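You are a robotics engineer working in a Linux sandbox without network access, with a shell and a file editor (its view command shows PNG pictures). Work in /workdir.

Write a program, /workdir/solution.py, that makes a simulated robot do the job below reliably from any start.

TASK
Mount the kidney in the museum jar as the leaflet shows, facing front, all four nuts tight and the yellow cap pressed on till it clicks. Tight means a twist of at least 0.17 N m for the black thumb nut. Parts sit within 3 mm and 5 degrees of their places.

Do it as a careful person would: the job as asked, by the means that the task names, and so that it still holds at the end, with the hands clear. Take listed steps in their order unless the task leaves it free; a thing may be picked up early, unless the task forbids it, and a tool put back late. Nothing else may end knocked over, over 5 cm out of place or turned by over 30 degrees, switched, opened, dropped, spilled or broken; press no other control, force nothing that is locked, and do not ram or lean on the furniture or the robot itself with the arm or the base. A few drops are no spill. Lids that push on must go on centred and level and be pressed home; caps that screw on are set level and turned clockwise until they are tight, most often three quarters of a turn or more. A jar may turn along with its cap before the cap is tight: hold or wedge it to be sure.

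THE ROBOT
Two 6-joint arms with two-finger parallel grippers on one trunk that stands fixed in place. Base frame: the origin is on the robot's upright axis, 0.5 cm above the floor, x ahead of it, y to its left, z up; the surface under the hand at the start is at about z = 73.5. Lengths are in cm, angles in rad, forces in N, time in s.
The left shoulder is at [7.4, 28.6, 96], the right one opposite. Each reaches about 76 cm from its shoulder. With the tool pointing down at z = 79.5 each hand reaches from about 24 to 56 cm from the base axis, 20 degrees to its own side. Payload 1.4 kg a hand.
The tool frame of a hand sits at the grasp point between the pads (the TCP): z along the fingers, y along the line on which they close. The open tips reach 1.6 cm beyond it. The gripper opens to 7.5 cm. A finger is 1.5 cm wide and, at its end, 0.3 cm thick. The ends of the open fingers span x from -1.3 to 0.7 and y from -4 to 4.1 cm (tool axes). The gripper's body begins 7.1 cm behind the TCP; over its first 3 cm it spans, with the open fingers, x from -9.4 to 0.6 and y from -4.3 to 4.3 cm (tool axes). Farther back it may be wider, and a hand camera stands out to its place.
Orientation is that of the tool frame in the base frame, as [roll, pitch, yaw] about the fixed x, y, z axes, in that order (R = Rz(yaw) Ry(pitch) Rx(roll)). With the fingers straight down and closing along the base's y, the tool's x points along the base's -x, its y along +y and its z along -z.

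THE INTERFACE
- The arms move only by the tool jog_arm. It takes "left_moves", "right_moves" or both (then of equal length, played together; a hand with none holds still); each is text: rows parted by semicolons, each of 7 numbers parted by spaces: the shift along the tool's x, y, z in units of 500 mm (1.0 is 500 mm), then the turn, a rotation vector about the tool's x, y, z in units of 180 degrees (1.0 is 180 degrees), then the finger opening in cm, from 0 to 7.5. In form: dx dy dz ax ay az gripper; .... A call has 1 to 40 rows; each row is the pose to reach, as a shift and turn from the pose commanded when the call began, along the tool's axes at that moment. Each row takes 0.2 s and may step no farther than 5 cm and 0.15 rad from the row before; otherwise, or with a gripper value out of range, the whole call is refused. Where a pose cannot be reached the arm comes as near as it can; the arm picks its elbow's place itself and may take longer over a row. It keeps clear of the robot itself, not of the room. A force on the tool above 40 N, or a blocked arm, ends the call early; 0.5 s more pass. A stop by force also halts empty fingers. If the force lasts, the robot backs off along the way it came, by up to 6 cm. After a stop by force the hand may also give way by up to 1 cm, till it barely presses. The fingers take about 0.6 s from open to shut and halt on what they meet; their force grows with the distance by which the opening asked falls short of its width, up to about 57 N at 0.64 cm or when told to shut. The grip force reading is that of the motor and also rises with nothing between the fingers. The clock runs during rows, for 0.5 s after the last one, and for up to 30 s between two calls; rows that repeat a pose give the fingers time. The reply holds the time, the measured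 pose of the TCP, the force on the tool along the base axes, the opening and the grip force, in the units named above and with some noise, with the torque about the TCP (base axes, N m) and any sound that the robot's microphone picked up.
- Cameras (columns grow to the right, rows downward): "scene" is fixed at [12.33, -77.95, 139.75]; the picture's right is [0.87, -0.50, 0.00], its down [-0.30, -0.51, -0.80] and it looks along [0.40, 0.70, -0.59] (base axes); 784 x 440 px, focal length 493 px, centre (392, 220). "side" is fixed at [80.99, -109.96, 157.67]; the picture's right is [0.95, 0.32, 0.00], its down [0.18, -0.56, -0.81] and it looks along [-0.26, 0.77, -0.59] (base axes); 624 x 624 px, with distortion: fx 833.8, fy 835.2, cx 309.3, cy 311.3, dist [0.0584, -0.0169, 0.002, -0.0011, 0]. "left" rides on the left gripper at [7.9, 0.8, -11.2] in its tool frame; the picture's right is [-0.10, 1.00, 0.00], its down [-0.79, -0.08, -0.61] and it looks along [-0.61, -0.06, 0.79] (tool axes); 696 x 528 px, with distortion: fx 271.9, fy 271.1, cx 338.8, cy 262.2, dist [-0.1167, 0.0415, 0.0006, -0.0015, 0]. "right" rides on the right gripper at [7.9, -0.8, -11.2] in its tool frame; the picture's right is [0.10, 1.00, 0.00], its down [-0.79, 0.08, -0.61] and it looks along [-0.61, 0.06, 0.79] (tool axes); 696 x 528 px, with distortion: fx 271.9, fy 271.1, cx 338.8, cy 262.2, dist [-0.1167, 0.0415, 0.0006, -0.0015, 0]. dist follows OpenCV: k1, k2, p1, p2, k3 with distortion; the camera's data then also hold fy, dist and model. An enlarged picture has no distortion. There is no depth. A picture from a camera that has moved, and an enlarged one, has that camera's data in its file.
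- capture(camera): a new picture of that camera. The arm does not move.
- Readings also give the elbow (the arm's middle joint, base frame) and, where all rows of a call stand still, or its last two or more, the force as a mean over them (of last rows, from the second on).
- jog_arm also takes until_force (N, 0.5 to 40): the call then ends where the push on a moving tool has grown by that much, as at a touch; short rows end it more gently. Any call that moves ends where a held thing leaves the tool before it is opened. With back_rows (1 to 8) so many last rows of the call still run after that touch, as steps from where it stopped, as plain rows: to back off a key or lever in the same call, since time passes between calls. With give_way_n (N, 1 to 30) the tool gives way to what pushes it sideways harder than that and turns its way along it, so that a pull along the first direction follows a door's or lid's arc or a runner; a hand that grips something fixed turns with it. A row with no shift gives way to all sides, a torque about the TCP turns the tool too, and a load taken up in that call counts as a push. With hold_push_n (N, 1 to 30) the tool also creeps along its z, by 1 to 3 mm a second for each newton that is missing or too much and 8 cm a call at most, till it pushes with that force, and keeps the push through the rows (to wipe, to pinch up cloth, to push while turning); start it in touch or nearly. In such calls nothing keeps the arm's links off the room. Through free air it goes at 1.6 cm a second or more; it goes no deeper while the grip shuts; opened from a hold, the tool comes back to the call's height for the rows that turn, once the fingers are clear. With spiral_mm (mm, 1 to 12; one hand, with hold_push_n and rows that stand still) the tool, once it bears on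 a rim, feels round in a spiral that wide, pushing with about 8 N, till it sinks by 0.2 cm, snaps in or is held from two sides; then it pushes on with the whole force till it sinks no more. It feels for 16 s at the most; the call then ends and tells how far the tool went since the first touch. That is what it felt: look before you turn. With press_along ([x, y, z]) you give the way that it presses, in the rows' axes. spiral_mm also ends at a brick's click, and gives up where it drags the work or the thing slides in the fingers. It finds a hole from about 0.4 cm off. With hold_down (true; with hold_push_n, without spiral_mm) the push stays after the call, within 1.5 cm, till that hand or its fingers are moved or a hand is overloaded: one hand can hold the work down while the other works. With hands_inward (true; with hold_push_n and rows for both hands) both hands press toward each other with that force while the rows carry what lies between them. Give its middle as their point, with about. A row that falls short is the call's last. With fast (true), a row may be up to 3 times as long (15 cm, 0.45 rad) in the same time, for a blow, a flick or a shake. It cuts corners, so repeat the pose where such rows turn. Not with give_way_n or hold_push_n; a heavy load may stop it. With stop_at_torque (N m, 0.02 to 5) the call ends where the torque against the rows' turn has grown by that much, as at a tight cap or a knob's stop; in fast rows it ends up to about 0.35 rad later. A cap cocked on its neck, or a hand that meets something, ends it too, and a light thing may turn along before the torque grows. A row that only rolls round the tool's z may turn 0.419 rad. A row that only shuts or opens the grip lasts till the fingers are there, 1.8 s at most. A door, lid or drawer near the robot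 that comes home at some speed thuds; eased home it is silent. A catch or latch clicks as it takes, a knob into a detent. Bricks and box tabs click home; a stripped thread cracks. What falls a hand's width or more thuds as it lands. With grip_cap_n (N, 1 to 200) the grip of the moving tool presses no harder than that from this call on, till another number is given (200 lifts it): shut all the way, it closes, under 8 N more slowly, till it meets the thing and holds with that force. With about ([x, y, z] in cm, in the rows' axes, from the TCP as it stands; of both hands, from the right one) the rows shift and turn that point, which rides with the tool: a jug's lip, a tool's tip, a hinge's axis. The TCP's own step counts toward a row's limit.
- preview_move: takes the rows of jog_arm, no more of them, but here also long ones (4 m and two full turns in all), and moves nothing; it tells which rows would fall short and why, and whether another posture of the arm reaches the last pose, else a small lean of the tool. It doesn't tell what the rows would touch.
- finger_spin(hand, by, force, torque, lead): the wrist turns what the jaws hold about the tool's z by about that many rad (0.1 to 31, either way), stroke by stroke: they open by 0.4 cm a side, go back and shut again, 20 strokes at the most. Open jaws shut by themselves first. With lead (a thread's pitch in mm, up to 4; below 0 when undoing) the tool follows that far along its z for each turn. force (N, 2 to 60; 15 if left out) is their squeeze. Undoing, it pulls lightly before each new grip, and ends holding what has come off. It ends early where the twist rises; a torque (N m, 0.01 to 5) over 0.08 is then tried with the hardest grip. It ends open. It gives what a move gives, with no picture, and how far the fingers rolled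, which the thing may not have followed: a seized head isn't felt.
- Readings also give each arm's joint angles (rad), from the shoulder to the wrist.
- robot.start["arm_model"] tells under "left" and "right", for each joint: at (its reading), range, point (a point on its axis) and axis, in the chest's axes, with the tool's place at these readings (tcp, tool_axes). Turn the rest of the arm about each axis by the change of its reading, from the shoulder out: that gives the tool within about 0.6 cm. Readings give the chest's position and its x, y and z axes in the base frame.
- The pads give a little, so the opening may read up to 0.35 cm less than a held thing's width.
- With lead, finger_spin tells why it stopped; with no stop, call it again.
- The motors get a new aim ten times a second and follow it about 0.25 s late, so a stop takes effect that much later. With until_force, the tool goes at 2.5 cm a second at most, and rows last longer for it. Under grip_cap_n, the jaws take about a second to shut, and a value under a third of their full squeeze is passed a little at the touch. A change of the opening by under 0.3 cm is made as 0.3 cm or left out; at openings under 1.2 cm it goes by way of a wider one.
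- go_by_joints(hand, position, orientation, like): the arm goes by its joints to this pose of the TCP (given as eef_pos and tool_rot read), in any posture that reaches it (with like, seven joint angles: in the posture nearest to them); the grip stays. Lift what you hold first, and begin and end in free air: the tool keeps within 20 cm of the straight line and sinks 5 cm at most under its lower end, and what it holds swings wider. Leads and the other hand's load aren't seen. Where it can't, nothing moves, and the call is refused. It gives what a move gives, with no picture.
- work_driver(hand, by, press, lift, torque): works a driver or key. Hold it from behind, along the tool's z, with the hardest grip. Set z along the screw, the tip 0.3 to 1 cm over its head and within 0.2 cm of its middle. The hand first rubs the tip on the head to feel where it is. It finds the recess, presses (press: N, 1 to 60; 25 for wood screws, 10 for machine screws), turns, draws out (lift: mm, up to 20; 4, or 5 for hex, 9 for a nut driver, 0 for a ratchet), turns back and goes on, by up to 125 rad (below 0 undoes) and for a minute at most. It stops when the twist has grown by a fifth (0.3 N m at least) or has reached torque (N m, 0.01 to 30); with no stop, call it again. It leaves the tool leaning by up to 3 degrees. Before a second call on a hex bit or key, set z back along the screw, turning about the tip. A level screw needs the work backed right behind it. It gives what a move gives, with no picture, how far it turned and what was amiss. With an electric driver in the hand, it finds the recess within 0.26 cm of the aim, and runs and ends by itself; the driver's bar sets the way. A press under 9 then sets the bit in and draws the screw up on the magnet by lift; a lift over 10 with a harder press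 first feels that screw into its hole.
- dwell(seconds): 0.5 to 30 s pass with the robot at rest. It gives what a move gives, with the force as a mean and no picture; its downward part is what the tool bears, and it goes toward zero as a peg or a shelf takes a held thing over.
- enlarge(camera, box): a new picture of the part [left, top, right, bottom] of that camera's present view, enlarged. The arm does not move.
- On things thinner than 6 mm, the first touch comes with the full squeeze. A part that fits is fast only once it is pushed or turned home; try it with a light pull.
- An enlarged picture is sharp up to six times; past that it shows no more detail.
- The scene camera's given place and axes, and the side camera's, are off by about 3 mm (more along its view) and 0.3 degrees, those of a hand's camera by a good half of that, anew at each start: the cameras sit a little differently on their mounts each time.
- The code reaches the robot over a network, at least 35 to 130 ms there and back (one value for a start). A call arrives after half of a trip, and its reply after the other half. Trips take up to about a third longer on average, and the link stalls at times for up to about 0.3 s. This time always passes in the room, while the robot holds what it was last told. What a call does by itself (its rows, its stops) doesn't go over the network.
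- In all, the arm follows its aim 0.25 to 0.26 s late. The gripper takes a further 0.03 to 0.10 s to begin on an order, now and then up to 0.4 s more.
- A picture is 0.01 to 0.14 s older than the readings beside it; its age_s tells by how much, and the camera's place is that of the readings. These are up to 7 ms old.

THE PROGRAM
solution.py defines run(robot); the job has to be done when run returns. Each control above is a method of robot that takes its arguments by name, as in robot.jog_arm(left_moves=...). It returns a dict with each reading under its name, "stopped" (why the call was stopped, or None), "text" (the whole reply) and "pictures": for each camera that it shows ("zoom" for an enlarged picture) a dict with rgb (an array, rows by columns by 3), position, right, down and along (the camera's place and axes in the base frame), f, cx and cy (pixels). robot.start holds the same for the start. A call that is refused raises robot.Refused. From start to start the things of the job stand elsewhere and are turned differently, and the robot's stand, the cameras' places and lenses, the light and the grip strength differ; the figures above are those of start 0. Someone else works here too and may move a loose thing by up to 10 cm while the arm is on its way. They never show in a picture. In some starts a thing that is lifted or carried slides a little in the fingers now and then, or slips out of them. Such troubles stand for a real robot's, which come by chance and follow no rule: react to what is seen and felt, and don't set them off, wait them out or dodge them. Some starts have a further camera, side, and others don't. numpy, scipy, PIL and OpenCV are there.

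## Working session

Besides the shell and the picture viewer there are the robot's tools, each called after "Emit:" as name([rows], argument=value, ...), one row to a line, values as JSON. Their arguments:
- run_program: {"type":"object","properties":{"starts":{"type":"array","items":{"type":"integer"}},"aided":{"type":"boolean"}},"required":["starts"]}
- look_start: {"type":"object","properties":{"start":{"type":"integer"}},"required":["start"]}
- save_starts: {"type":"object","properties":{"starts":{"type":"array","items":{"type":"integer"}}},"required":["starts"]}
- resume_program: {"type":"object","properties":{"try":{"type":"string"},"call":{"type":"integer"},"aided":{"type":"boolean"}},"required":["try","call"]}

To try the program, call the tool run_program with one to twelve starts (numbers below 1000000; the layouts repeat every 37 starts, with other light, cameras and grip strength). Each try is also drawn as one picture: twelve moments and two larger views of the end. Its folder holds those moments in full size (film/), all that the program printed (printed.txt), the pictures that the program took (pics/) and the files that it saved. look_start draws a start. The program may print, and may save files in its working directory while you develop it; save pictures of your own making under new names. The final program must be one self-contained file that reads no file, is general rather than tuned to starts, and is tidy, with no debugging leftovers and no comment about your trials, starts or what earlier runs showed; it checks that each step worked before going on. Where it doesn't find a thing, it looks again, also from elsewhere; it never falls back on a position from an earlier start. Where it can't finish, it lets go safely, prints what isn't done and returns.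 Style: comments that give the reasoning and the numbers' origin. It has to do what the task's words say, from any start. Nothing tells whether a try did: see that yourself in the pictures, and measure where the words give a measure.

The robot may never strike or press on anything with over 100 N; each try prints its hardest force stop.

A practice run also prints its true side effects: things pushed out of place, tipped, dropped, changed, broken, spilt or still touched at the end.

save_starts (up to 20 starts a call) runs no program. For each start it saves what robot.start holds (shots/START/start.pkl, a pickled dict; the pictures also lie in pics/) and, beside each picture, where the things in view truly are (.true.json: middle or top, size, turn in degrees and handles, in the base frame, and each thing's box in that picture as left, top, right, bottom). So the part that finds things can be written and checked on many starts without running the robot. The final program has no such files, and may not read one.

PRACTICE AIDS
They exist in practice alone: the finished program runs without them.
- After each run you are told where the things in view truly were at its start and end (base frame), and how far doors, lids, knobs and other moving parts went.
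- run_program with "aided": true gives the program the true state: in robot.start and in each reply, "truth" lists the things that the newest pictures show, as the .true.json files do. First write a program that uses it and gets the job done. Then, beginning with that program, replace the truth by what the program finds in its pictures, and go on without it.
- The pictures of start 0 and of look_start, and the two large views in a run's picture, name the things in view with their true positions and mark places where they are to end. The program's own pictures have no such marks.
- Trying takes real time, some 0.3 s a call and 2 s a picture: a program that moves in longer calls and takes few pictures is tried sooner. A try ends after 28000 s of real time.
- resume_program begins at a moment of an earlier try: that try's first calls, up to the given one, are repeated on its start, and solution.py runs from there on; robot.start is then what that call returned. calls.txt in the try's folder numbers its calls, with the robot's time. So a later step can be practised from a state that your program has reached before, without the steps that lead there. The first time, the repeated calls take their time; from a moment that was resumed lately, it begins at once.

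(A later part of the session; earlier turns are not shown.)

View /workdir/v/m.jpg

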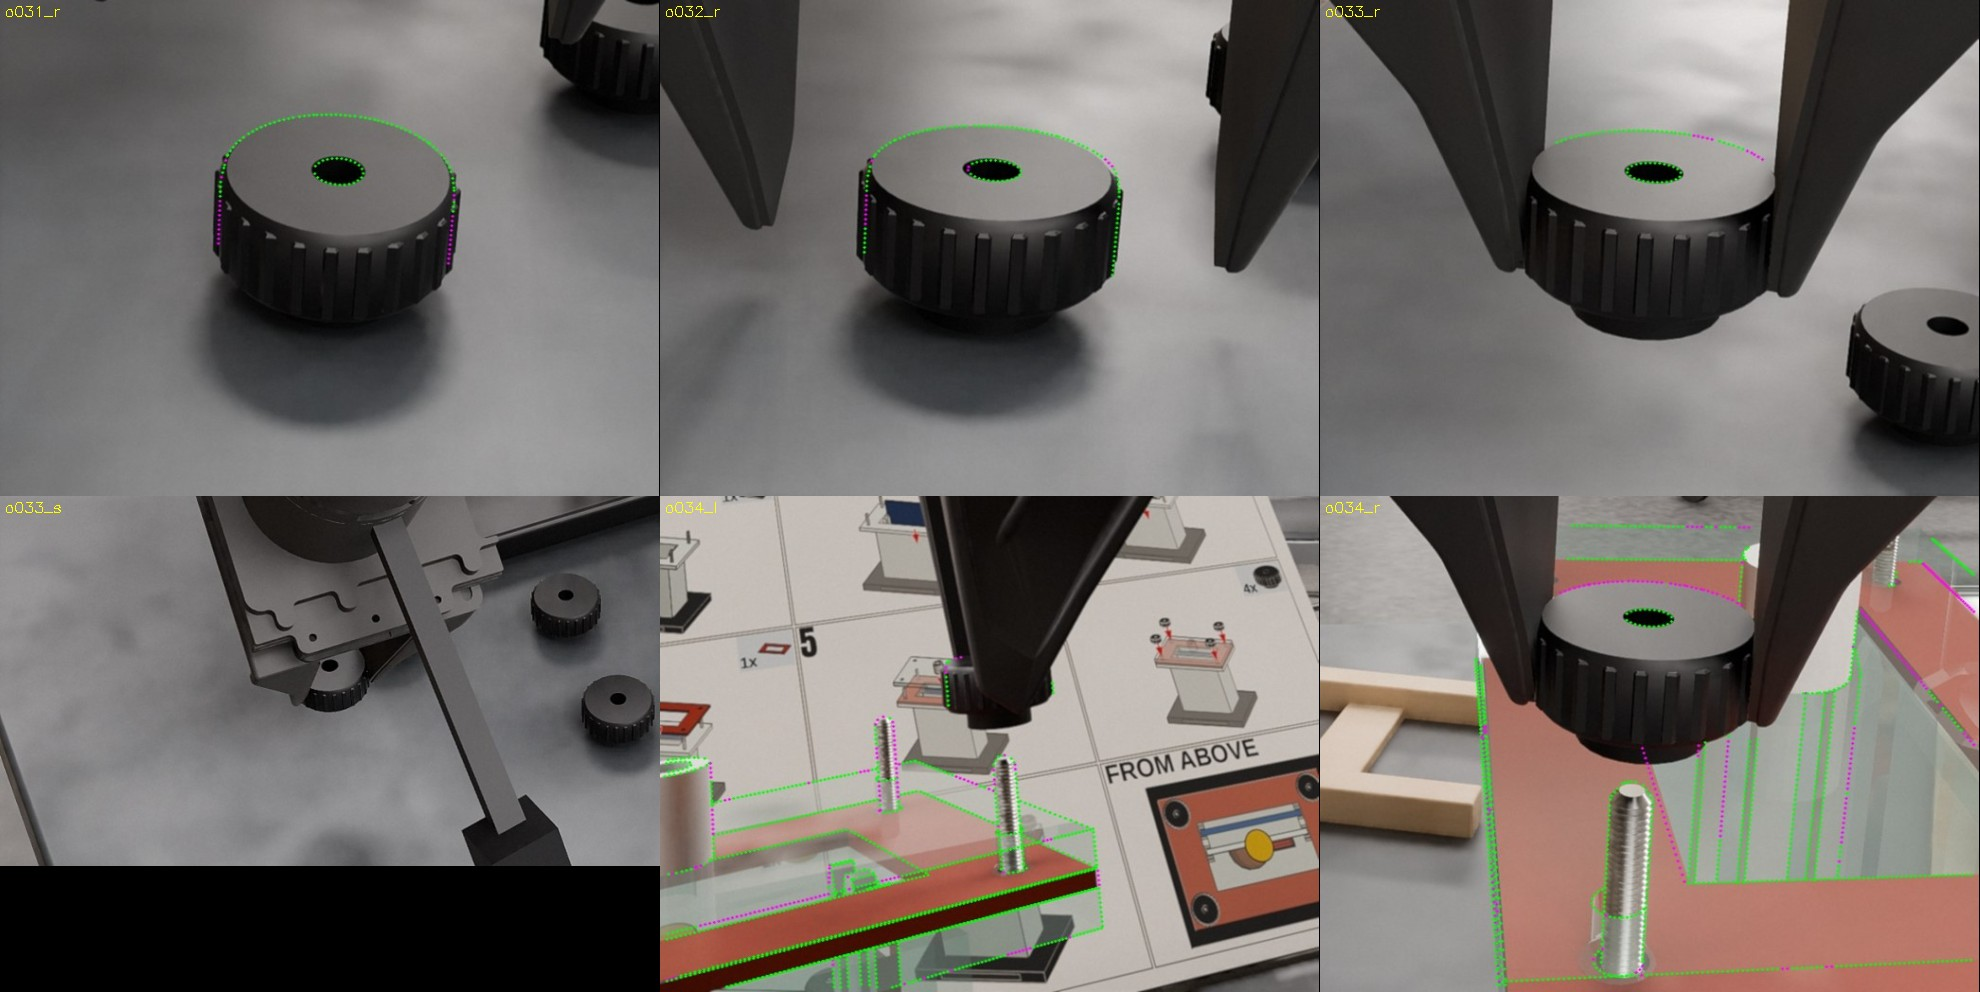

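```bash
cd /workdir && wc -l p/*.py && cat p/1_base.py p/2_shapes.py
```

```text
  152 p/1_base.py
  236 p/2_shapes.py
  439 p/3_vision.py
  181 p/4_arms.py
  233 p/5_bench.py
   84 p/6_hands.py
  123 p/9_dev.py
 1448 total
"""Mount the kidney in the museum jar, in the order of the leaflet.

HEADER
"""
from functools import lru_cache

import cv2
import numpy as np
from scipy.linalg import block_diag
from scipy.spatial import ConvexHull
from scipy.spatial.distance import cdist
from scipy.spatial.transform import Rotation

DEG = np.pi / 180


class Trouble(Exception):
    """A step did not work out."""


# ---------------------------------------------------------------------------
# Poses are 4 x 4 matrices. These helpers broadcast over arrays of them.
# ---------------------------------------------------------------------------

def shift(x=0.0, y=0.0, z=0.0):
    p = np.stack(np.broadcast_arrays(x, y, z), -1)
    T = np.tile(np.eye(4), p.shape[:-1] + (1, 1))
    T[..., :3, 3] = p
    return T


def turn(axis, angle):
    i, j = {"x": (1, 2), "y": (2, 0), "z": (0, 1)}[axis]
    T = np.tile(np.eye(4), np.shape(angle) + (1, 1))
    T[..., i, i] = T[..., j, j] = np.cos(angle)
    T[..., j, i] = np.sin(angle)
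    T[..., i, j] = -np.sin(angle)
    return T


inv = np.linalg.inv


def apply(T, points):
    """Points (n x 3) carried by a pose, or by each of several poses."""
    return np.asarray(points, float) @ np.swapaxes(T[..., :3, :3], -1, -2) + T[..., None, :3, 3]


def nudge(T, step):
    """T after a shift and a rotation vector, both in its own axes."""
    D = shift(*step[:3])
    D[:3, :3] = Rotation.from_rotvec(step[3:]).as_matrix()
    return T @ D


def gap(A, B):
    """The step that nudges A into B."""
    D = inv(A) @ B
    return np.r_[D[:3, 3], Rotation.from_matrix(D[:3, :3]).as_rotvec()]


def norm(v):
    return np.linalg.norm(v, axis=-1)


def unit(v):
    return np.asarray(v, float) / np.maximum(norm(v), 1e-12)[..., None]


def yaw_of(T):
    return np.arctan2(T[..., 1, 0], T[..., 0, 0])


def wrap(angle):
    return (angle + np.pi) % (2 * np.pi) - np.pi


def grid(*values):
    """All combinations of the given values, one to a row."""
    return np.stack(np.meshgrid(*values, indexing="ij"), -1).reshape(-1, len(values)).astype(float)


# ---------------------------------------------------------------------------
# Kinematics. Lengths and limits are those of robot.start["arm_model"], with
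# each joint counted from the posture in which the upper arm stands upright and
# the forearm and the hand point straight ahead.
# ---------------------------------------------------------------------------

SHOULDERS = {"left": shift(6, 30, 96), "right": shift(6, -30, 96)}
JOINTS = [("z", (0, 0, 0)), ("y", (2, 0, 0)), ("y", (0, 0, 26.4)),
          ("y", (24.5, 0, 6)), ("z", (7.4, 0, 0)), ("x", (0, 0, 0))]
WRIST_TO_TOOL = shift(16.63, 0, -4.4) @ turn("y", np.pi / 2)
LOWEST = np.array([-2.5, -1.535, -1.535, -1.535, -1.535, -2.059])
HIGHEST = np.array([2.5, 2.059, 1.483, 1.535, 1.535, 2.059])
PAD = (-0.05, 0.0, 1.0)    # the middle of a fingertip's gripping face, in tool axes
PAD_HEIGHT = 0.78          # how far the tip's lowest corner lies under it, at 25 to 55 degrees of lean


def links(q):
    """The frames of the six joints and of the tool, seen from the shoulder."""
    T, frames = np.eye(4), []
    for i, (axis, offset) in enumerate(JOINTS):
        T = T @ shift(*offset) @ turn(axis, q[..., i])
        frames.append(T)
    return frames + [T @ WRIST_TO_TOOL]


def forward(q):
    return links(q)[-1]


def inverse(T):
    """Joint angles (elbow up) for tool poses seen from the shoulder, and the reach left over."""
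    W = T @ inv(WRIST_TO_TOOL)
    swing = np.arctan2(W[..., 1, 3], W[..., 0, 3])
    W = turn("z", -swing) @ W
    pitch = np.arctan2(-W[..., 2, 0], W[..., 0, 0])
    out = W[..., 0, 3] - 2 - 7.4 * np.cos(pitch)
    up = W[..., 2, 3] + 7.4 * np.sin(pitch)
    upper, fore, span = 26.4, np.hypot(24.5, 6), np.hypot(out, up)
    bend = np.arccos(np.clip((span ** 2 - upper ** 2 - fore ** 2) / (2 * upper * fore), -1, 1))
    shoulder = np.arctan2(out, up) - np.arctan2(fore * np.sin(bend), upper + fore * np.cos(bend))
    elbow = bend - np.arctan2(24.5, 6)
    q = np.stack([swing, shoulder, elbow, pitch - shoulder - elbow,
                  np.arcsin(np.clip(W[..., 1, 0], -1, 1)), np.arctan2(-W[..., 1, 2], W[..., 1, 1])], -1)
    return q, upper + fore - span


def jacobian(q, point=(0, 0, 0)):
    """How a point of the tool shifts and turns (shoulder axes) with each joint."""
    *frames, tool = links(q)
    axes = np.array([F[:3, "xyz".index(axis)] for F, (axis, _) in zip(frames, JOINTS)])
    levers = apply(tool, [point]) - [F[:3, 3] for F in frames]
    return np.vstack([np.cross(axes, levers).T, axes.T])


def weight_torques(q):
    """What the arm's own weight puts on each joint (N m), from rough masses of its links."""
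    frames = links(q)
    p = [F[..., :3, 3] / 100 for F in frames]
    masses = [(1, 1.2, (p[1] + p[2]) / 2), (2, 0.9, (p[2] + p[3]) / 2),
              (3, 0.8, 0.3 * p[3] + 0.7 * p[4]), (5, 0.8, p[5] + 0.08 * frames[5][..., :3, 0])]
    return np.stack([sum((np.cross(at - p[j], [0, 0, -9.8 * kg]) * frames[j][..., :3, "xyz".index(axis)]).sum(-1)
                         for link, kg, at in masses if link >= j)
                     for j, (axis, _) in enumerate(JOINTS)], -1)


def leaning(heading, lean):
    """A tool with its pads at the origin, closing level, leant from straight down toward a heading."""
    return turn("z", heading) @ turn("y", np.pi - lean) @ inv(shift(*PAD))


# ---------------------------------------------------------------------------
# Shapes. Sizes in cm, measured on close-up pictures from several sides. Each
# thing has its origin under its middle, x along its long side and z up; the
# jar's label and the kidney face -y.
# ---------------------------------------------------------------------------

# How an outline shows: the change of colour from outside to inside (zeros: any
# change), and the grey levels a pixel at which it counts as clear.
LOOKS = {"dark": ([-1 / 3] * 3, 3.0), "bright": ([1 / 3] * 3, 3.0), "red": ([1, -0.5, -0.5], 5.0),
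         "blue": ([-0.8, -0.2, 1], 3.0), "yellow": ([0.5, 0.5, -1], 5.0), "wood": ([1, 0, -0.7], 3.0),
         "plain": ([0, 0, 0], 2.5), "steel": ([0, 0, 0], 5.0), "glass": ([0, 0, 0], 1.3)}

STUDS = np.array([[-6.8, 3.9], [6.8, -3.9], [6.8, 3.9], [-6.8, -3.9]])   # crosswise, as nuts are tightened
STUD_TOP = 16.73
JAR_FLOOR = 2.2
FLANGE_TOP = 14.0
FRONT_GROOVE, REAR_GROOVE = 0.355, 1.955      # y of their middles; they are 0.62 wide
SHEET_HEIGHT = 11.2
GASKET_THICKNESS, LID_THICKNESS = 0.4, 0.8
LID_TOP = FLANGE_TOP + GASKET_THICKNESS + LID_THICKNESS
NECK_TOP = 2.8
REST_HEIGHT = 1.4


def both(half):
    return -half, half


def lathe(profile, x=0.0, y=0.0, n=32):
    """Points on upright circles, given as (radius, z)."""
    a = np.arange(n) * 2 * np.pi / n
    return np.vstack([np.c_[x + r * np.cos(a), y + r * np.sin(a), np.full(n, z)] for r, z in profile])


def rectangle(half_x, half_y, z):
    return grid(both(half_x), both(half_y), [z])[[0, 1, 3, 2]]


class Shape:
    """Edges to look for, solids that hide what lies behind them, and boxes to keep clear of."""

    def __init__(self):
        self.edges = np.zeros((0, 18))
        self.solids = []
        self.boxes = []
        self.points = np.zeros((0, 3))

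    def add(self, edges, look, weight, crease):
        """Edges are (end, end, normal, normal). Facets of a round side make no crease."""
        tint, level = LOOKS[look]
        rows = [np.r_[a, b, m, n, tint, level, weight, crease * (np.dot(m, n) < 0.6)] for a, b, m, n in edges]
        self.edges = np.vstack([self.edges, rows])

    def convex(self, points, look=None, weight=1.0, crease=0.0, solid=True, above=-np.inf):
        """A convex part. Edges no higher than `above` are left out: shadows blur them."""
        hull = ConvexHull(points)
        planes = hull.equations
        if solid:
            self.solids.append(np.unique(planes.round(5), axis=0))
        if look:
            edges = [(*points[np.delete(hull.simplices[i], k)], planes[i, :3], planes[j, :3])
                     for i, neighbours in enumerate(hull.neighbors) for k, j in enumerate(neighbours)
                     if j > i and planes[i, :3] @ planes[j, :3] < 0.99999]
            self.add([e for e in edges if max(e[0][2], e[1][2]) > above + 1e-3], look, weight, crease)

    def opening(self, rim, look, weight=1.0, crease=1.0):
        """The rim of a hole in a top face."""
        edges = []
        for a, b in zip(rim, np.roll(rim, -1, 0)):
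            wall = unit(np.cross(b - a, [0, 0, 1]))
            edges.append((a, b, [0, 0, 1], wall * np.sign(wall @ (rim.mean(0) - a))))
        self.add(edges, look, weight, crease)

    def box(self, x, y, z):
        """Room that the thing takes up. Returns the corners; points every 1.5 cm mark the box's edges."""
        self.boxes.append(np.sort([x, y, z]))
        points = grid(*[np.linspace(a, b, int(abs(b - a) / 1.5) + 2) for a, b in (x, y, z)])
        on_faces = sum(np.isin(points[:, i], ends) for i, ends in enumerate((x, y, z)))
        self.points = np.vstack([self.points, points[on_faces >= 2]])
        return grid(x, y, z)


def jar_shape():
    s = Shape()
    s.box(both(9), both(6.5), (0, 1.52))
    s.box(both(5.8), both(3.4), (1.52, FLANGE_TOP))
    s.convex(np.vstack([grid(both(9), both(6.38), (0.12, 1.4)), grid(both(8.88), both(6.5), (0.12, 1.4)),
                        grid(both(8.88), both(6.38), (0, 1.52))]), "dark", above=0.12)
    s.convex(s.box(both(8.2), both(5.3), (13.2, FLANGE_TOP)), "glass", 0.7, 0.5, solid=False)
    for x in (-5.2, -4.6), (4.6, 5.2):
        for a, b in (-0.46, 0.04), (0.67, 1.64), (2.27, 2.8):
            s.convex(np.vstack([grid(x, (a, b), (JAR_FLOOR, 13.1)), grid(x, (a + 0.2, b - 0.2), [13.71])]),
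                     "plain", 0.6, 0.5)
    for x, y in STUDS:
        s.box((x - 0.25, x + 0.25), (y - 0.25, y + 0.25), (FLANGE_TOP, STUD_TOP))
        s.convex(lathe([(0.25, FLANGE_TOP), (0.25, STUD_TOP - 0.17), (0.14, STUD_TOP)], x, y, 16), "steel", 1.5)
    return s


def holder_shape():
    s = Shape()
    s.convex(s.box(both(7), both(6), (0, 0.78)), "wood", crease=0.5, above=0)
    for x in (-6.38, -3.62), (3.62, 6.38):
        for y in (-4.0, -2.73), (-2.06, -0.83), (2.0, 3.28), (3.94, 5.18):
            s.convex(s.box(x, y, (0.78, 3.38)), "steel", 0.5, 1.0, above=0.78)
    return s


def plate_shape():
    s = Shape()
    s.convex(s.box(both(5.1), both(0.22), (0, SHEET_HEIGHT)), "blue", crease=0.3)
    return s


def mount_shape():
    s = Shape()
    s.convex(s.box(both(5.1), both(0.23), (0, SHEET_HEIGHT)), "glass", crease=0.6, solid=False)
    s.box((-3, 1.05), (-2.05, -0.23), (1.6, 9.6))
    s.box((-2, 0.6), (-1.2, -0.23), (1.0, 10.2))
    s.box((1, 3.5), (-1.2, -0.23), (1.0, 7.4))
    # The kidney is a low dome on this outline (x, z). It is known less well than the glass.
    outline = np.array([(-3, 5.6), (-2.92, 7.4), (-2.5, 9), (-1.5, 10), (-0.45, 10.22), (0.5, 10), (1.05, 9.2),
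                        (1, 2), (0.55, 1.25), (-0.4, 0.98), (-1.5, 1.2), (-2.45, 2.2), (-2.92, 3.8)])
    middle = np.array([-1, 5.6])
    s.convex(np.vstack([np.insert(middle + (outline - middle) * scale, 1, y, axis=1) for y, scale in
                        ((-0.23, 1), (-0.9, (0.97, 0.98)), (-1.6, (0.7, 0.9)), (-2.05, (0.25, 0.7)))]), "red", 0.3)
    return s


def gasket_shape():
    s = Shape()
    z = (0, GASKET_THICKNESS)
    s.convex(s.box(both(8.2), both(5.3), z), "red", crease=0.3, solid=False)
    s.opening(rectangle(5.19, 2.8, GASKET_THICKNESS), "red", crease=0.3)
    for side in -1, 1:
        s.convex(grid(both(8.2), (2.8 * side, 5.3 * side), z))
        s.convex(grid((5.19 * side, 8.2 * side), both(5.3), z))
    for x, y in STUDS:
        s.opening(lathe([(0.3, GASKET_THICKNESS)], x, y), "red", 2.0)
    return s


def rest_shape():
    s = Shape()
    s.box(both(3.6), both(1.2), (0, 0.8))
    for x in (-5, -3.6), (3.6, 5):
        s.convex(s.box(x, both(6.2), (0, REST_HEIGHT)))
    return s


def lid_shape():
    s = Shape()
    s.convex(s.box(both(8.2), both(5.3), (0, LID_THICKNESS)), "glass", crease=0.7, solid=False)
    s.box(both(1), both(1), (LID_THICKNESS, NECK_TOP))
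    s.convex(lathe([(1.0, LID_THICKNESS), (1.0, NECK_TOP)]), "steel", 2.0, 1.0)
    s.opening(lathe([(0.58, NECK_TOP)]), "steel", 2.0)
    for x, y in STUDS:
        s.opening(lathe([(0.32, LID_THICKNESS)], x, y), "glass")
    return s


def nut_shape():
    s = Shape()
    s.box(both(1.1), both(1.1), (0, 1.4))
    s.convex(lathe([(1.23, 0.45), (1.23, 1.25), (1.2, 1.4)]), "dark", above=0.45)
    s.opening(lathe([(0.26, 1.4)]), "bright", 2.0)
    return s


def cap_shape():
    s = Shape()
    s.box(both(1.2), both(1.2), (0, 1.6))
    s.convex(lathe([(1.35, 0), (1.35, 1.5), (1.25, 1.6)]), "yellow")
    return s


# A finger from its tip to its root: tool z, the x of its two edges, and its thickness.
FINGER = np.array([(1.6, -0.55, 0.45, 0.22), (0, -1.75, 0.65, 0.48), (-1, -2.45, 0.67, 0.65), (-3, -3.9, 0.75, 1.33),
                   (-4.4, -5.3, 0.85, 1.85), (-5.7, -9.3, 1.0, 2.4), (-9, -9.4, 1.0, 2.4)])


def finger_outline(opening):
    """The fingertips as the hand's own camera sees them: the mean over many mountings of the camera."""
    s = Shape()
    path = np.array([(-2.39, 0, -0.94), (-1.74, 0, 0.08), (-0.49, 0, 1.44), (0.47, 0.02, 1.47), (0.61, 0.23, 1.45),
                     (0.64, 0.46, 0.03), (0.66, 0.69, -1.34), (0.72, 1.31, -3.01)]) + [-0.04, opening / 2, -0.02]
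    for side in -1, 1:
        for a, b in zip(path * [1, side, 1], path[1:] * [1, side, 1]):
            to_eye = unit([7.9, 0, -11.2] - a)
            out = 0.1 * side * unit(np.cross(to_eye, b - a))
            s.add([(a, b, out + to_eye, out - to_eye)], "dark", 1, 0)
    return s


@lru_cache
def hand_shape(opening):
    """What of a hand hides things, with 1 mm to spare."""
    s = Shape()
    for side in -1, 1:
        for part in FINGER[:3], FINGER[2:5], FINGER[4:]:
            s.convex(np.vstack([grid((a - 0.1, b + 0.1), side * (opening / 2 + np.array([-0.1, t + 0.1])), [z + 0.1])
                                for z, a, b, t in part]))
    s.convex(grid((-9.4, 0.8), both(4.6), (-6.3, -10.1)))
    s.convex(grid((-8, -1.2), both(3.3), (-10, -24)))
    s.convex(grid((-1.2, 7), both(1.2), (-11.8, -13)))
    s.convex(grid((6.9, 10.1), both(2), (-10.7, -13.9)))
    return s


@lru_cache
def hand_balls(opening):
    """A hand as balls (x, y, z, radius): points on the fingers, then body, motor and camera."""
    balls = []
    for z in 1.6, 1.0, 0.4, -0.3, -1, -1.8, -2.6, -3.5, -4.4, -5.1, -5.7, -7.3, -9:
        a, b, thickness = (np.interp(-z, -FINGER[:, 0], FINGER[:, i]) for i in (1, 2, 3))
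        y = opening / 2 + np.array([0, thickness])
        balls.append(grid(np.linspace(a, b, min(int(b - a) + 2, 6)), np.r_[y, -y], [z], [0]))
    return np.vstack(balls + [grid((-7.8, -4.4, -1), (-2.7, 0, 2.7), [-8.6], [1.8]),
                              grid([-4.4], [0], (-11.5, -15), [3.4]),
                              [(1.5, 0, -12, 1), (4.5, 0, -12, 1), (8.3, 0, -12, 2)]])


# The wrist in the frame of the fourth joint and the forearm in that of the third, as balls.
WRIST_BALLS = np.array([(0, 0, 0, 4.2), (3.7, 0, 1.5, 4), (7.4, 0, 3, 4), (7.4, 0, 0, 3.5)])
FOREARM_BALLS = np.array([(0, 0, 0, 5.5)] + [(x, 0, 6, 4) for x in (4, 8, 12, 16, 20)])


def arm_shape(q):
    """What of an arm hides things, seen from its shoulder: upper arm, forearm and wrist."""
    s, frames = Shape(), links(q)
    s.convex(apply(frames[1], grid(both(4.5), both(4.5), (-4, 31))))
    s.convex(apply(frames[2], grid((-2, 27), both(4), (0, 10))))
    s.convex(apply(frames[3], grid((-3.5, 11), both(4), (-3.5, 7))))
    return s
```

```bash
cd /workdir && cat p/3_vision.py
```

```text
# ---------------------------------------------------------------------------
# The belief: where the things are and how the arms' readings err, as one
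# Gaussian that each picture sharpens (an iterated Kalman filter). The things
# thus double as calibration targets for the arms.
# ---------------------------------------------------------------------------

SEEN = 0.42        # an outline counts as found from this fit on: wrong places give up to 0.35, right ones 0.6 and more


def on_table(distance, angle):
    """The spread of a pose that can only slide and turn on a level top."""
    return [distance, distance, 0, 0, 0, angle]


class Frame:
    """An uncertain pose that rides on a parent frame."""

    def __init__(self, belief, T, parent, spread):
        self.belief, self.value, self.parent = belief, T, parent
        self.slots = len(belief.covariance) + np.arange(len(spread))
        self.shape = None
        self.known = True
        belief.covariance = block_diag(belief.covariance, np.diag(np.square(spread)))
        belief.frames.append(self)

    def local(self):
        return self.value

    def move(self, step):
        self.value = nudge(self.value, step)

    def twists(self):
        """The nudge that each of its numbers gives it."""
        return np.eye(6)

    def chain(self):
        return [self] + (self.parent.chain() if self.parent else [])

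    @property
    def pose(self):
        return self.parent.pose @ self.local() if self.parent else self.local()

    def loosen(self, spread):
        self.belief.covariance[self.slots, self.slots] += np.square(spread)


class Thing(Frame):
    def __init__(self, belief, name, shape):
        super().__init__(belief, np.eye(4), None, np.zeros(6))
        self.name, self.shape, self.known = name, shape, False
        self.round = name in ("nut", "cap")

    def put(self, parent, T, spread):
        """Forget what was known: the thing is now about at T on that parent."""
        self.parent, self.value, self.known = parent, T, True
        self.belief.covariance[self.slots] = self.belief.covariance[:, self.slots] = 0
        self.loosen(spread)


class Tool(Frame):
    """The true tool, given the joint readings. Each joint has an offset and some play, and gives under the
    arm's weight; the first one bears no weight, and trails its motor by the backlash of its gears instead."""

    # Sizes, from fits of the hand cameras' true poses to their readings (rad; rad; rad, then rad per N m).
    OFFSET = np.array([0.005, 0.015, 0.015, 0.04, 0.03, 0.06])
    PLAY = np.array([0.8, 0.8, 0.8, 1.5, 2.0, 2.5]) * 1e-3
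    GIVE = np.array([2, 0.8, 0.8, 7, 7, 0]) * 1e-3

    def __init__(self, belief, shoulder):
        super().__init__(belief, np.r_[np.zeros(12), self.GIVE], shoulder, np.r_[self.OFFSET, self.PLAY, 0.6 * self.GIVE])
        self.readings = np.zeros(6)
        self.slack = 0.0          # where the first joint lies in its backlash, from -1 to 1

    def loads(self, q):
        return weight_torques(q) + [self.slack, 0, 0, 0, 0, 0]

    def error(self, q):
        offset, play, give = self.value.reshape(3, 6)
        return offset + play + give * self.loads(q)

    def local(self):
        return forward(self.readings + self.error(self.readings))

    def move(self, step):
        self.value = self.value + step

    def twists(self):
        R = self.local()[:3, :3].T
        J = block_diag(R, R) @ jacobian(self.readings + self.error(self.readings))
        return np.hstack([J, J, J * self.loads(self.readings)])

    def read(self, q):
        """Take new readings. What was learnt of the play fades as the arm moves."""
        kept = np.exp(-np.abs(q - self.readings).max() / 0.1)
        self.slack = np.clip(self.slack - (q - self.readings)[0] / self.GIVE[0], -1, 1)
        self.readings = q
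        self.value = self.value * np.repeat([1, kept, 1], 6)
        self.belief.covariance[self.slots[6:12]] *= kept
        self.belief.covariance[:, self.slots[6:12]] *= kept
        self.loosen(np.r_[np.zeros(6), self.PLAY * np.sqrt(1 - kept ** 2), np.zeros(6)])


class View:
    """An enlarged (hence undistorted) picture. It holds good until its camera moves."""

    def __init__(self, picture, camera):
        self.camera, self.rgb, self.f = camera, picture["rgb"], picture["f"]
        self.centre = np.array([picture["cx"], picture["cy"]]) - 0.5
        self.size = np.array(self.rgb.shape[1::-1])
        self.smooth = cv2.GaussianBlur(self.rgb.astype(np.float32), (0, 0), 0.9)

    def project(self, points):
        seen = apply(inv(self.camera.pose), points)
        return seen[..., :2] / np.maximum(seen[..., 2:], 1e-3) * self.f + self.centre

    def sample(self, pixels):
        u, v = np.moveaxis(pixels.clip(-9, 9999).astype(np.float32), -1, 0)
        return cv2.remap(self.smooth, u, v, cv2.INTER_LINEAR, borderMode=cv2.BORDER_REPLICATE)


class Outline:
    """Points along the edges of a thing that a view should show, and the edges found beside them."""

    SPACING = 5        # pixels between the points
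    KEPT = 8           # edges kept for each point

    def __init__(self, view, thing):
        self.view, self.thing = view, thing
        E, W, C = thing.shape.edges, thing.pose, view.camera.pose
        a, b, first, second = E[:, 0:3], E[:, 3:6], E[:, 6:9], E[:, 9:12]
        eye = (inv(W) @ C)[:3, 3]
        facing = [((eye - a) * n).sum(1) > 0 for n in (first, second)]
        rim = facing[0] != facing[1]
        shown = rim | (facing[0] & facing[1] & (E[:, 17] > 0))
        length = norm(view.project(apply(W, a)) - view.project(apply(W, b))).clip(0, 1500) * shown
        ends = np.cumsum(length)
        along = np.arange(self.SPACING / 2, ends[-1], self.SPACING)
        i = np.searchsorted(ends, along)
        points = b[i] + (a[i] - b[i]) * ((ends[i] - along) / length[i])[:, None]
        outward = unit(np.cross(b[i] - a[i], points - eye))
        outward = outward * np.sign((outward * (first + second)[i]).sum(1))[:, None] @ W[:3, :3].T
        world = apply(W, points)
        pixels = view.project(world)
        pixel_size = norm(world - C[:3, 3])[:, None] / view.f
        good = (pixels > 4).all(1) & (pixels < view.size - 5).all(1)
        good[good] = ~thing.belief.hidden(C[:3, 3], world[good])
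        # An outline that runs right beside something nearer would be taken for that one's.
        beside = world + (2.5 * outward + 10 * unit(C[:3, 3] - world)) * pixel_size
        check = good & rim[i]
        good[check] = ~thing.belief.hidden(C[:3, 3], beside[check])
        i = i[good]
        self.points, self.pixels, self.pixel_size = points[good], pixels[good], pixel_size[good, 0]
        self.normals = unit((outward[good] @ C[:3, :3])[:, :2])
        self.tint, self.level = E[i, 12:15] * rim[i, None], E[i, 15]
        self.weight = E[i, 16] * np.where(rim[i], 1, E[i, 17])
        self.stride = np.clip(length[i] / 20, 0.7, 2.5)

    def search(self, reach):
        """Find the strongest edges within `reach` pixels across the outline, averaging along it."""
        across = np.arange(-reach - 2, reach + 3)
        line = self.pixels[:, None] + self.normals[:, None] * across[:, None]
        tangent = (self.normals[:, ::-1] * [1, -1] * self.stride[:, None])[:, None]
        profile = sum(self.view.sample(line + k * tangent) for k in range(-2, 3)) / 5
        change = (profile[:, :-2] - profile[:, 2:]) / 2
        slope = np.where(self.tint.any(1)[:, None], np.einsum("nsc,nc->ns", change, self.tint), norm(change) / 1.73)
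        before, here, after = slope[:, :-2], slope[:, 1:-1], slope[:, 2:]
        peaks = np.where((here > before) & (here >= after) & (here > 0), here, 0)
        places = across[2:-2] + (0.5 * (before - after) / np.minimum(before - 2 * here + after, -1e-6)).clip(-0.5, 0.5)
        best = np.argsort(-peaks, axis=1)[:, :self.KEPT]
        peaks = np.take_along_axis(peaks, best, 1) ** 2
        self.places = np.take_along_axis(places, best, 1)
        self.clarity = peaks / (peaks + self.level[:, None] ** 2 + 0.02 * peaks[:, :1])

    def slopes(self):
        """How far each point moves across the outline (pixels) with each number of the belief."""
        C = self.view.camera.pose
        world = apply(self.thing.pose, self.points)
        seen = apply(inv(C), world)
        depth = seen[:, 2:]
        pull = np.c_[self.normals, -(self.normals * seen[:, :2] / depth).sum(1)] * self.view.f / depth @ C[:3, :3].T
        return self.thing.belief.slopes(self.thing, self.view.camera, world, pull)

    def matches(self):
        """For each point, how much better an edge lies under it now than a little to its sides (up to 1)."""
        now = ((self.view.project(apply(self.thing.pose, self.points)) - self.pixels) * self.normals).sum(1)
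        blur = np.hypot(1.0, 0.02 / self.pixel_size)[:, None]
        chance = np.mean([nearest_edge(self.places, self.clarity, now + k, blur)[1] for k in (-7, -5, 5, 7)])
        return (nearest_edge(self.places, self.clarity, now, blur)[1] - chance) / max(0.8 - chance, 0.3)


def nearest_edge(places, clarity, now, blur):
    """The way to the edge that each point most likely belongs to, and the trust in it."""
    likely = clarity * np.exp(-0.5 * ((places - now[:, None]) / blur) ** 2)
    return (likely * places).sum(1) / (likely.sum(1) + 1e-12) - now, likely.max(1) / (likely.max(1) + 0.25)


class Belief:
    def __init__(self):
        self.frames = []
        self.covariance = np.zeros((0, 0))
        self.random = np.random.default_rng(0)

    def save(self):
        return self.covariance.copy(), [(f.value, f.parent, f.known) for f in self.frames]

    def restore(self, saved):
        self.covariance = saved[0].copy()
        for frame, state in zip(self.frames, saved[1]):
            frame.value, frame.parent, frame.known = state

    def move(self, step):
        for frame in self.frames:
            frame.move(step[frame.slots])

    def hidden(self, eye, points):
        """Which points have a solid between them and the eye."""
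        if len(points) > 4000:
            return np.concatenate([self.hidden(eye, part) for part in np.array_split(points, len(points) // 2000)])
        out = np.zeros(len(points), bool)
        for frame in self.frames:
            if frame.known and frame.shape and len(points):
                planes = (np.vstack(frame.shape.solids) @ inv(frame.pose)).astype(np.float32)
                starts = np.cumsum([0] + [len(s) for s in frame.shape.solids[:-1]])
                rate = planes[:, :3] @ (points - eye).astype(np.float32).T + np.float32(1e-9)
                # Solids count 0.1 mm smaller, so that they don't hide their own edges.
                cut = -(planes[:, :3] @ eye + planes[:, 3] + 0.01).astype(np.float32)[:, None] / rate
                enters = np.maximum.reduceat(np.where(rate < 0, cut, 0), starts).clip(0, None)
                leaves = np.minimum.reduceat(np.where(rate > 0, cut, 1), starts).clip(None, 1)
                out |= ((0 < enters) & (enters < leaves)).any(0)
        return out

    def slopes(self, mover, watcher, points, directions):
        """How far points on one frame move along directions, as seen from another, with each number."""
        J = np.zeros((len(points), len(self.covariance)))
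        for frame in set(mover.chain()) ^ set(watcher.chain()):
            W = frame.pose
            local = np.c_[directions @ W[:3, :3], np.cross(points - W[:3, 3], directions) @ W[:3, :3]]
            J[:, frame.slots] = local @ frame.twists() * (1 if frame in mover.chain() else -1)
        return J

    def measure(self, slopes, misses, spread):
        """Take in measurements, each good to `spread`, that exceed what was believed by `misses`."""
        PJ = self.covariance @ slopes.T
        gain = PJ @ inv(slopes @ PJ + np.eye(len(slopes)) * spread ** 2)
        self.move(gain @ misses)
        self.covariance = self.covariance - gain @ PJ.T

    def sight(self, thing, camera, place, spread):
        """Take in that a thing's upright axis passes within `spread` cm of the line of sight to a place."""
        point = np.r_[thing.pose[:2, 3], place[2]]
        across = np.linalg.svd([place - camera.pose[:3, 3]])[2][1:]
        self.measure(self.slopes(thing, camera, np.array([point, point]), across), across @ (place - point), spread)

    def doubt(self, mover, watcher, points=((0, 0, 0),)):
        """The widest standard deviation of points on one frame, as seen from another."""
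        widest = 0
        for point in apply(mover.pose, points):
            J = self.slopes(mover, watcher, np.tile(point, (3, 1)), np.eye(3))
            widest = max(widest, np.linalg.eigvalsh(J @ self.covariance @ J.T)[-1])
        return np.sqrt(widest)

    def _hunt(self, A, places, clarity, weight, gone, width, reach):
        """Cross-entropy search, along the ways in which the belief is least sure, for the step that
        lays most points on edges. Steps count in standard deviations; A turns them into pixels."""
        pick = self.random.choice(len(weight), 300, p=weight / weight.sum())
        _, sizes, ways = np.linalg.svd(A[pick], full_matrices=False)
        ways = ways[:max(1, min(10, (sizes > 0.4 * np.sqrt(len(pick))).sum()))]
        pixels = np.arange(-reach - 1, reach + 2)
        moves = (A[pick] @ ways.T).astype(np.float32)
        blurs = np.geomspace(max(reach / 9, 1.5), 1.3, 9)
        tables = [np.pad((clarity[pick, :, None] * np.exp(-0.5 * ((places[pick, :, None] - pixels[1:-1]) / blur) ** 2))
                         .max(1), ((0, 0), (1, 1))).astype(np.float32).ravel() for blur in blurs]
        rows = np.arange(len(pick)) * len(pixels)
        found = []
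        for start in width * np.array([0.3, 0.7, 1.0, 1.4])[:2 + 2 * (reach > 20)]:
            middle, root = np.zeros(len(ways)), np.eye(len(ways)) * start
            for table in tables:
                steps = middle + self.random.standard_normal((800, len(ways))) @ root.T
                at = (steps.astype(np.float32) @ moves.T + (reach + 1.5)).clip(0, len(pixels) - 1).astype(np.int32)
                score = table[rows + at].sum(1) - 0.4 * ((steps + ways @ gone) ** 2).sum(1)
                best = steps[np.argsort(-score)[:40]]
                middle = best[:12].mean(0)
                root = np.linalg.cholesky(np.atleast_2d(np.cov(best.T)) + 0.12 * root @ root.T)
            found.append((score.max(), middle @ ways))
        return max(found, key=lambda f: f[0])[1]

    def _fit(self, pairs, widths, moved):
        """Lay outlines, given as (view, thing), on their pictures, searching so many standard deviations
        wide in turn. `moved` is how far the mean has come already from where the covariance was centred.
        Returns that anew, and for each outline its fit (0 by chance, 1 at best) and its weight."""
        n = len(moved)
        root = np.linalg.cholesky(self.covariance + 1e-12 * np.eye(n))
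        gone, information = np.linalg.solve(root, moved), np.eye(n)
        for width in widths:
            outlines = [o for o in (Outline(*pair) for pair in pairs) if len(o.points) >= 12]
            if not outlines:
                break
            A = np.vstack([o.slopes() for o in outlines]) @ root
            doubt = np.percentile(norm(A), 95) * width
            reach = int(np.clip(2.5 * doubt, 10, 120))
            for o in outlines:
                o.search(reach)
            places, clarity, pixel_size = (np.concatenate([getattr(o, name) for o in outlines])
                                           for name in ("places", "clarity", "pixel_size"))
            # Errors along an outline hang together: count it as 40 free points at most, each good
            # to 0.6 pixels and to 0.15 mm of the shape.
            weight = np.concatenate([o.weight * min(1, 40 / o.weight.sum()) for o in outlines])
            worth = weight / (0.6 ** 2 + (0.015 / pixel_size) ** 2)
            step = self._hunt(A, places, clarity, weight, gone, width, reach) if doubt > 1.5 else np.zeros(n)
            for blur in np.geomspace(2.2, 0.9, 8):
                way, trust = nearest_edge(places, clarity, A @ step, np.hypot(blur, 0.012 / pixel_size)[:, None])
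                weighted = A.T * (worth * trust)
                information = weighted @ A + np.eye(n)
                step = step + np.linalg.solve(information, weighted @ way - step - gone)
            self.move(root @ step)
            gone += step
        self.covariance = root @ np.linalg.solve(information, root.T)
        return root @ gone, {(o.view, o.thing): (np.average(o.matches(), weights=o.weight), o.weight.sum())
                             for o in outlines}

    def observe(self, views, things):
        """Fit things to pictures: one picture after the other, searching wider while an outline fits
        badly, then all outlines that did fit together. Returns for each thing its fit in each view that
        should show it, best first."""
        prior, moved, fits = self.covariance.copy(), np.zeros(len(self.covariance)), {}
        for view in views:
            before, tries = self.save(), []
            for width in 1, 2, 4:
                self.restore(before)
                step, found = self._fit([(view, thing) for thing in things], (width, 0.3, 0), np.zeros_like(moved))
                tries.append((sum(fit * np.sqrt(weight) for fit, weight in found.values()) / width ** 0.15,
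                              step, found, self.save()))
                if all(fit > 0.65 for fit, _ in found.values()):
                    break
            _, step, found, after = max(tries, key=lambda t: t[0])
            fits.update(found)
            good = any(fit > SEEN for fit, _ in found.values())
            self.restore(after if good else before)
            moved += step * good
        self.covariance = prior
        fits.update(self._fit([pair for pair in fits if fits[pair][0] > SEEN], (0, 0), moved)[1])
        return {thing: sorted((fits[v, t][0] for v, t in fits if t is thing), reverse=True) for thing in things}


# ---------------------------------------------------------------------------
# First guesses, by colour, on a picture laid flat on the table.
# ---------------------------------------------------------------------------

MAP_STEP = 1 / 3
MAP_X, MAP_Y = np.arange(15, 98, MAP_STEP), np.arange(-70, 66, MAP_STEP)     # a little more than the arms reach
YAWS = np.arange(-180, 0, 5) * DEG           # those at which a thing's front is toward the robot

# For each kind: colour, the height at which that shows, half sizes of the patch and of its hole.
PATCHES = {"jar": ("dark", 1.2, (9, 6.5), (5.5, 3.2)), "holder": ("wood", 1.0, (7, 6), (0, 0)),
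           "gasket": ("red", 1.8, (8.2, 5.3), (5.2, 2.8)), "lid": (None, 0.7, (8.2, 5.3), (0, 0)),
           "nut": ("dark", 1.0, (1.2, 1.2), (0, 0)), "cap": ("yellow", 1.0, (1.3, 1.3), (0, 0))}


def flatten(view, table, height):
    """A view laid on the level at that height over the table, and which cells of the map it shows."""
    points = grid(MAP_X, MAP_Y, [table.pose[2, 3] + height])
    pixels = view.project(points)
    shown = (pixels > 0).all(1) & (pixels < view.size).all(1)
    shown[shown] = ~table.belief.hidden(view.camera.pose[:3, 3], points[shown])
    shown = shown.reshape(len(MAP_X), len(MAP_Y))
    flat = view.sample(pixels.reshape(len(MAP_X), len(MAP_Y), 2)) + 8
    if shown.any():
        flat /= np.median(flat[shown], axis=0)       # most of it is grey: this takes out the colour cast
    return flat, shown


def stencil(size, yaw):
    """The x and y, in a thing's own axes, of the cells round it."""
    radius = int((np.hypot(*size) + 2) / MAP_STEP)
    cells = np.arange(-radius, radius + 1) * MAP_STEP
    return apply(turn("z", -yaw), grid(cells, cells, [0]))[:, :2].T.reshape(2, len(cells), -1)


def colour_scores(flat, shown, colour, size, hole):
    """For each yaw and each cell, how much more of a colour a patch there has than its surroundings."""
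    flat = np.where(shown[..., None], flat, 1)
    light = flat.mean(2)
    red, green, blue = np.moveaxis(flat, 2, 0) / light
    small = size[0] < 2
    light = light * 80 / cv2.medianBlur((light * 80).clip(1, 255).astype(np.uint8), 25 if small else 121)

    def ramp(value, zero, one):
        return np.clip((value - zero) / (one - zero), 0, 1)

    evidence = shown * {"dark": ramp(light, 0.9, 0.55) * ramp(abs(red - blue), 0.45, 0.25),
                        "red": ramp(red - green, 0.3, 0.5),
                        "yellow": ramp(green - blue, 0.2, 0.45) * ramp(red - green, 0.55, 0.4),
                        "wood": ramp(red - blue, 0.1, 0.22) * ramp(red - green, 0.45, 0.3)}[colour]
    for yaw in YAWS[:1] if small else YAWS:
        x, y = np.abs(stencil(size, yaw))
        outside = np.hypot(x, y) - size[0] if small else np.maximum(x - size[0], y - size[1])
        patch = (outside < 0) & ~((x < hole[0]) & (y < hole[1]))
        around = (outside > 0.7) & (outside < 2)
        yield cv2.filter2D(evidence.astype(np.float32), -1, patch / patch.sum() - 1.5 * around / around.sum())


def edge_scores(flat, shown, size):
    """For each yaw and each cell, how well edges run along all four sides of a clear rectangle there."""
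    light = cv2.GaussianBlur(np.log(flat[..., 0]), (0, 0), 0.8)      # greenish glass shows best in red
    slope = (cv2.Sobel(light, -1, 0, 1) + 1j * cv2.Sobel(light, -1, 1, 0)) / 8
    # Squaring makes an edge count alike from either side; 1 % a cell is a clear edge.
    edges = slope ** 2 / (abs(slope) ** 2 + 0.01 ** 2) * cv2.erode(shown.astype(np.uint8), np.ones((5, 5)))
    for yaw in YAWS:
        x, y = stencil(size, yaw)
        facing = (edges * np.exp(-2j * yaw)).real.astype(np.float32)
        sides = [(1, (abs(x - end) < 0.35) & (abs(y) < size[1])) for end in both(size[0])]
        sides += [(-1, (abs(y - end) < 0.35) & (abs(x) < size[0])) for end in both(size[1])]
        yield np.prod([cv2.filter2D(sign * facing, -1, side / side.sum()).clip(0.01, 1) for sign, side in sides], 0) ** 0.25


def likeness(view, kind, table):
    colour, height, size, hole = PATCHES[kind]
    flat, shown = flatten(view, table, height)
    scores = colour_scores(flat, shown, colour, size, hole) if colour else edge_scores(flat, shown, size)
    return np.array(list(scores)).clip(0, None), shown


def guesses(views, kind, table, centre):
    """Likely places of that kind of thing, best first, each as (camera, place, yaw). A thing on the table
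    shows alike in every view, unlike its picture on the leaflet; and the kit lies round a centre."""
    maps = [likeness(view, kind, table) for view in views]
    accord = sum(np.array([cv2.dilate(s, np.ones((4, 4))) for s in scores]) * shown for scores, shown in maps)
    accord /= sum(shown for _, shown in maps) + 0.5
    accord *= np.exp(-(norm(grid(MAP_X, MAP_Y) - centre) / 50) ** 4).reshape(accord.shape[1:])
    found = []
    for view, (scores, _) in zip(views, maps):
        merit = accord * np.sqrt(scores)
        best = merit.max(0)
        for i, j in np.argwhere((best == cv2.dilate(best, np.ones((9, 9)))) & (best > 0.01)):
            place = np.array([MAP_X[i], MAP_Y[j], table.pose[2, 3] + PATCHES[kind][1]])
            found.append((best[i, j], view.camera, place, YAWS[merit[:, i, j].argmax()]))
    return [f[1:] for f in sorted(found, key=lambda f: -f[0])]
```

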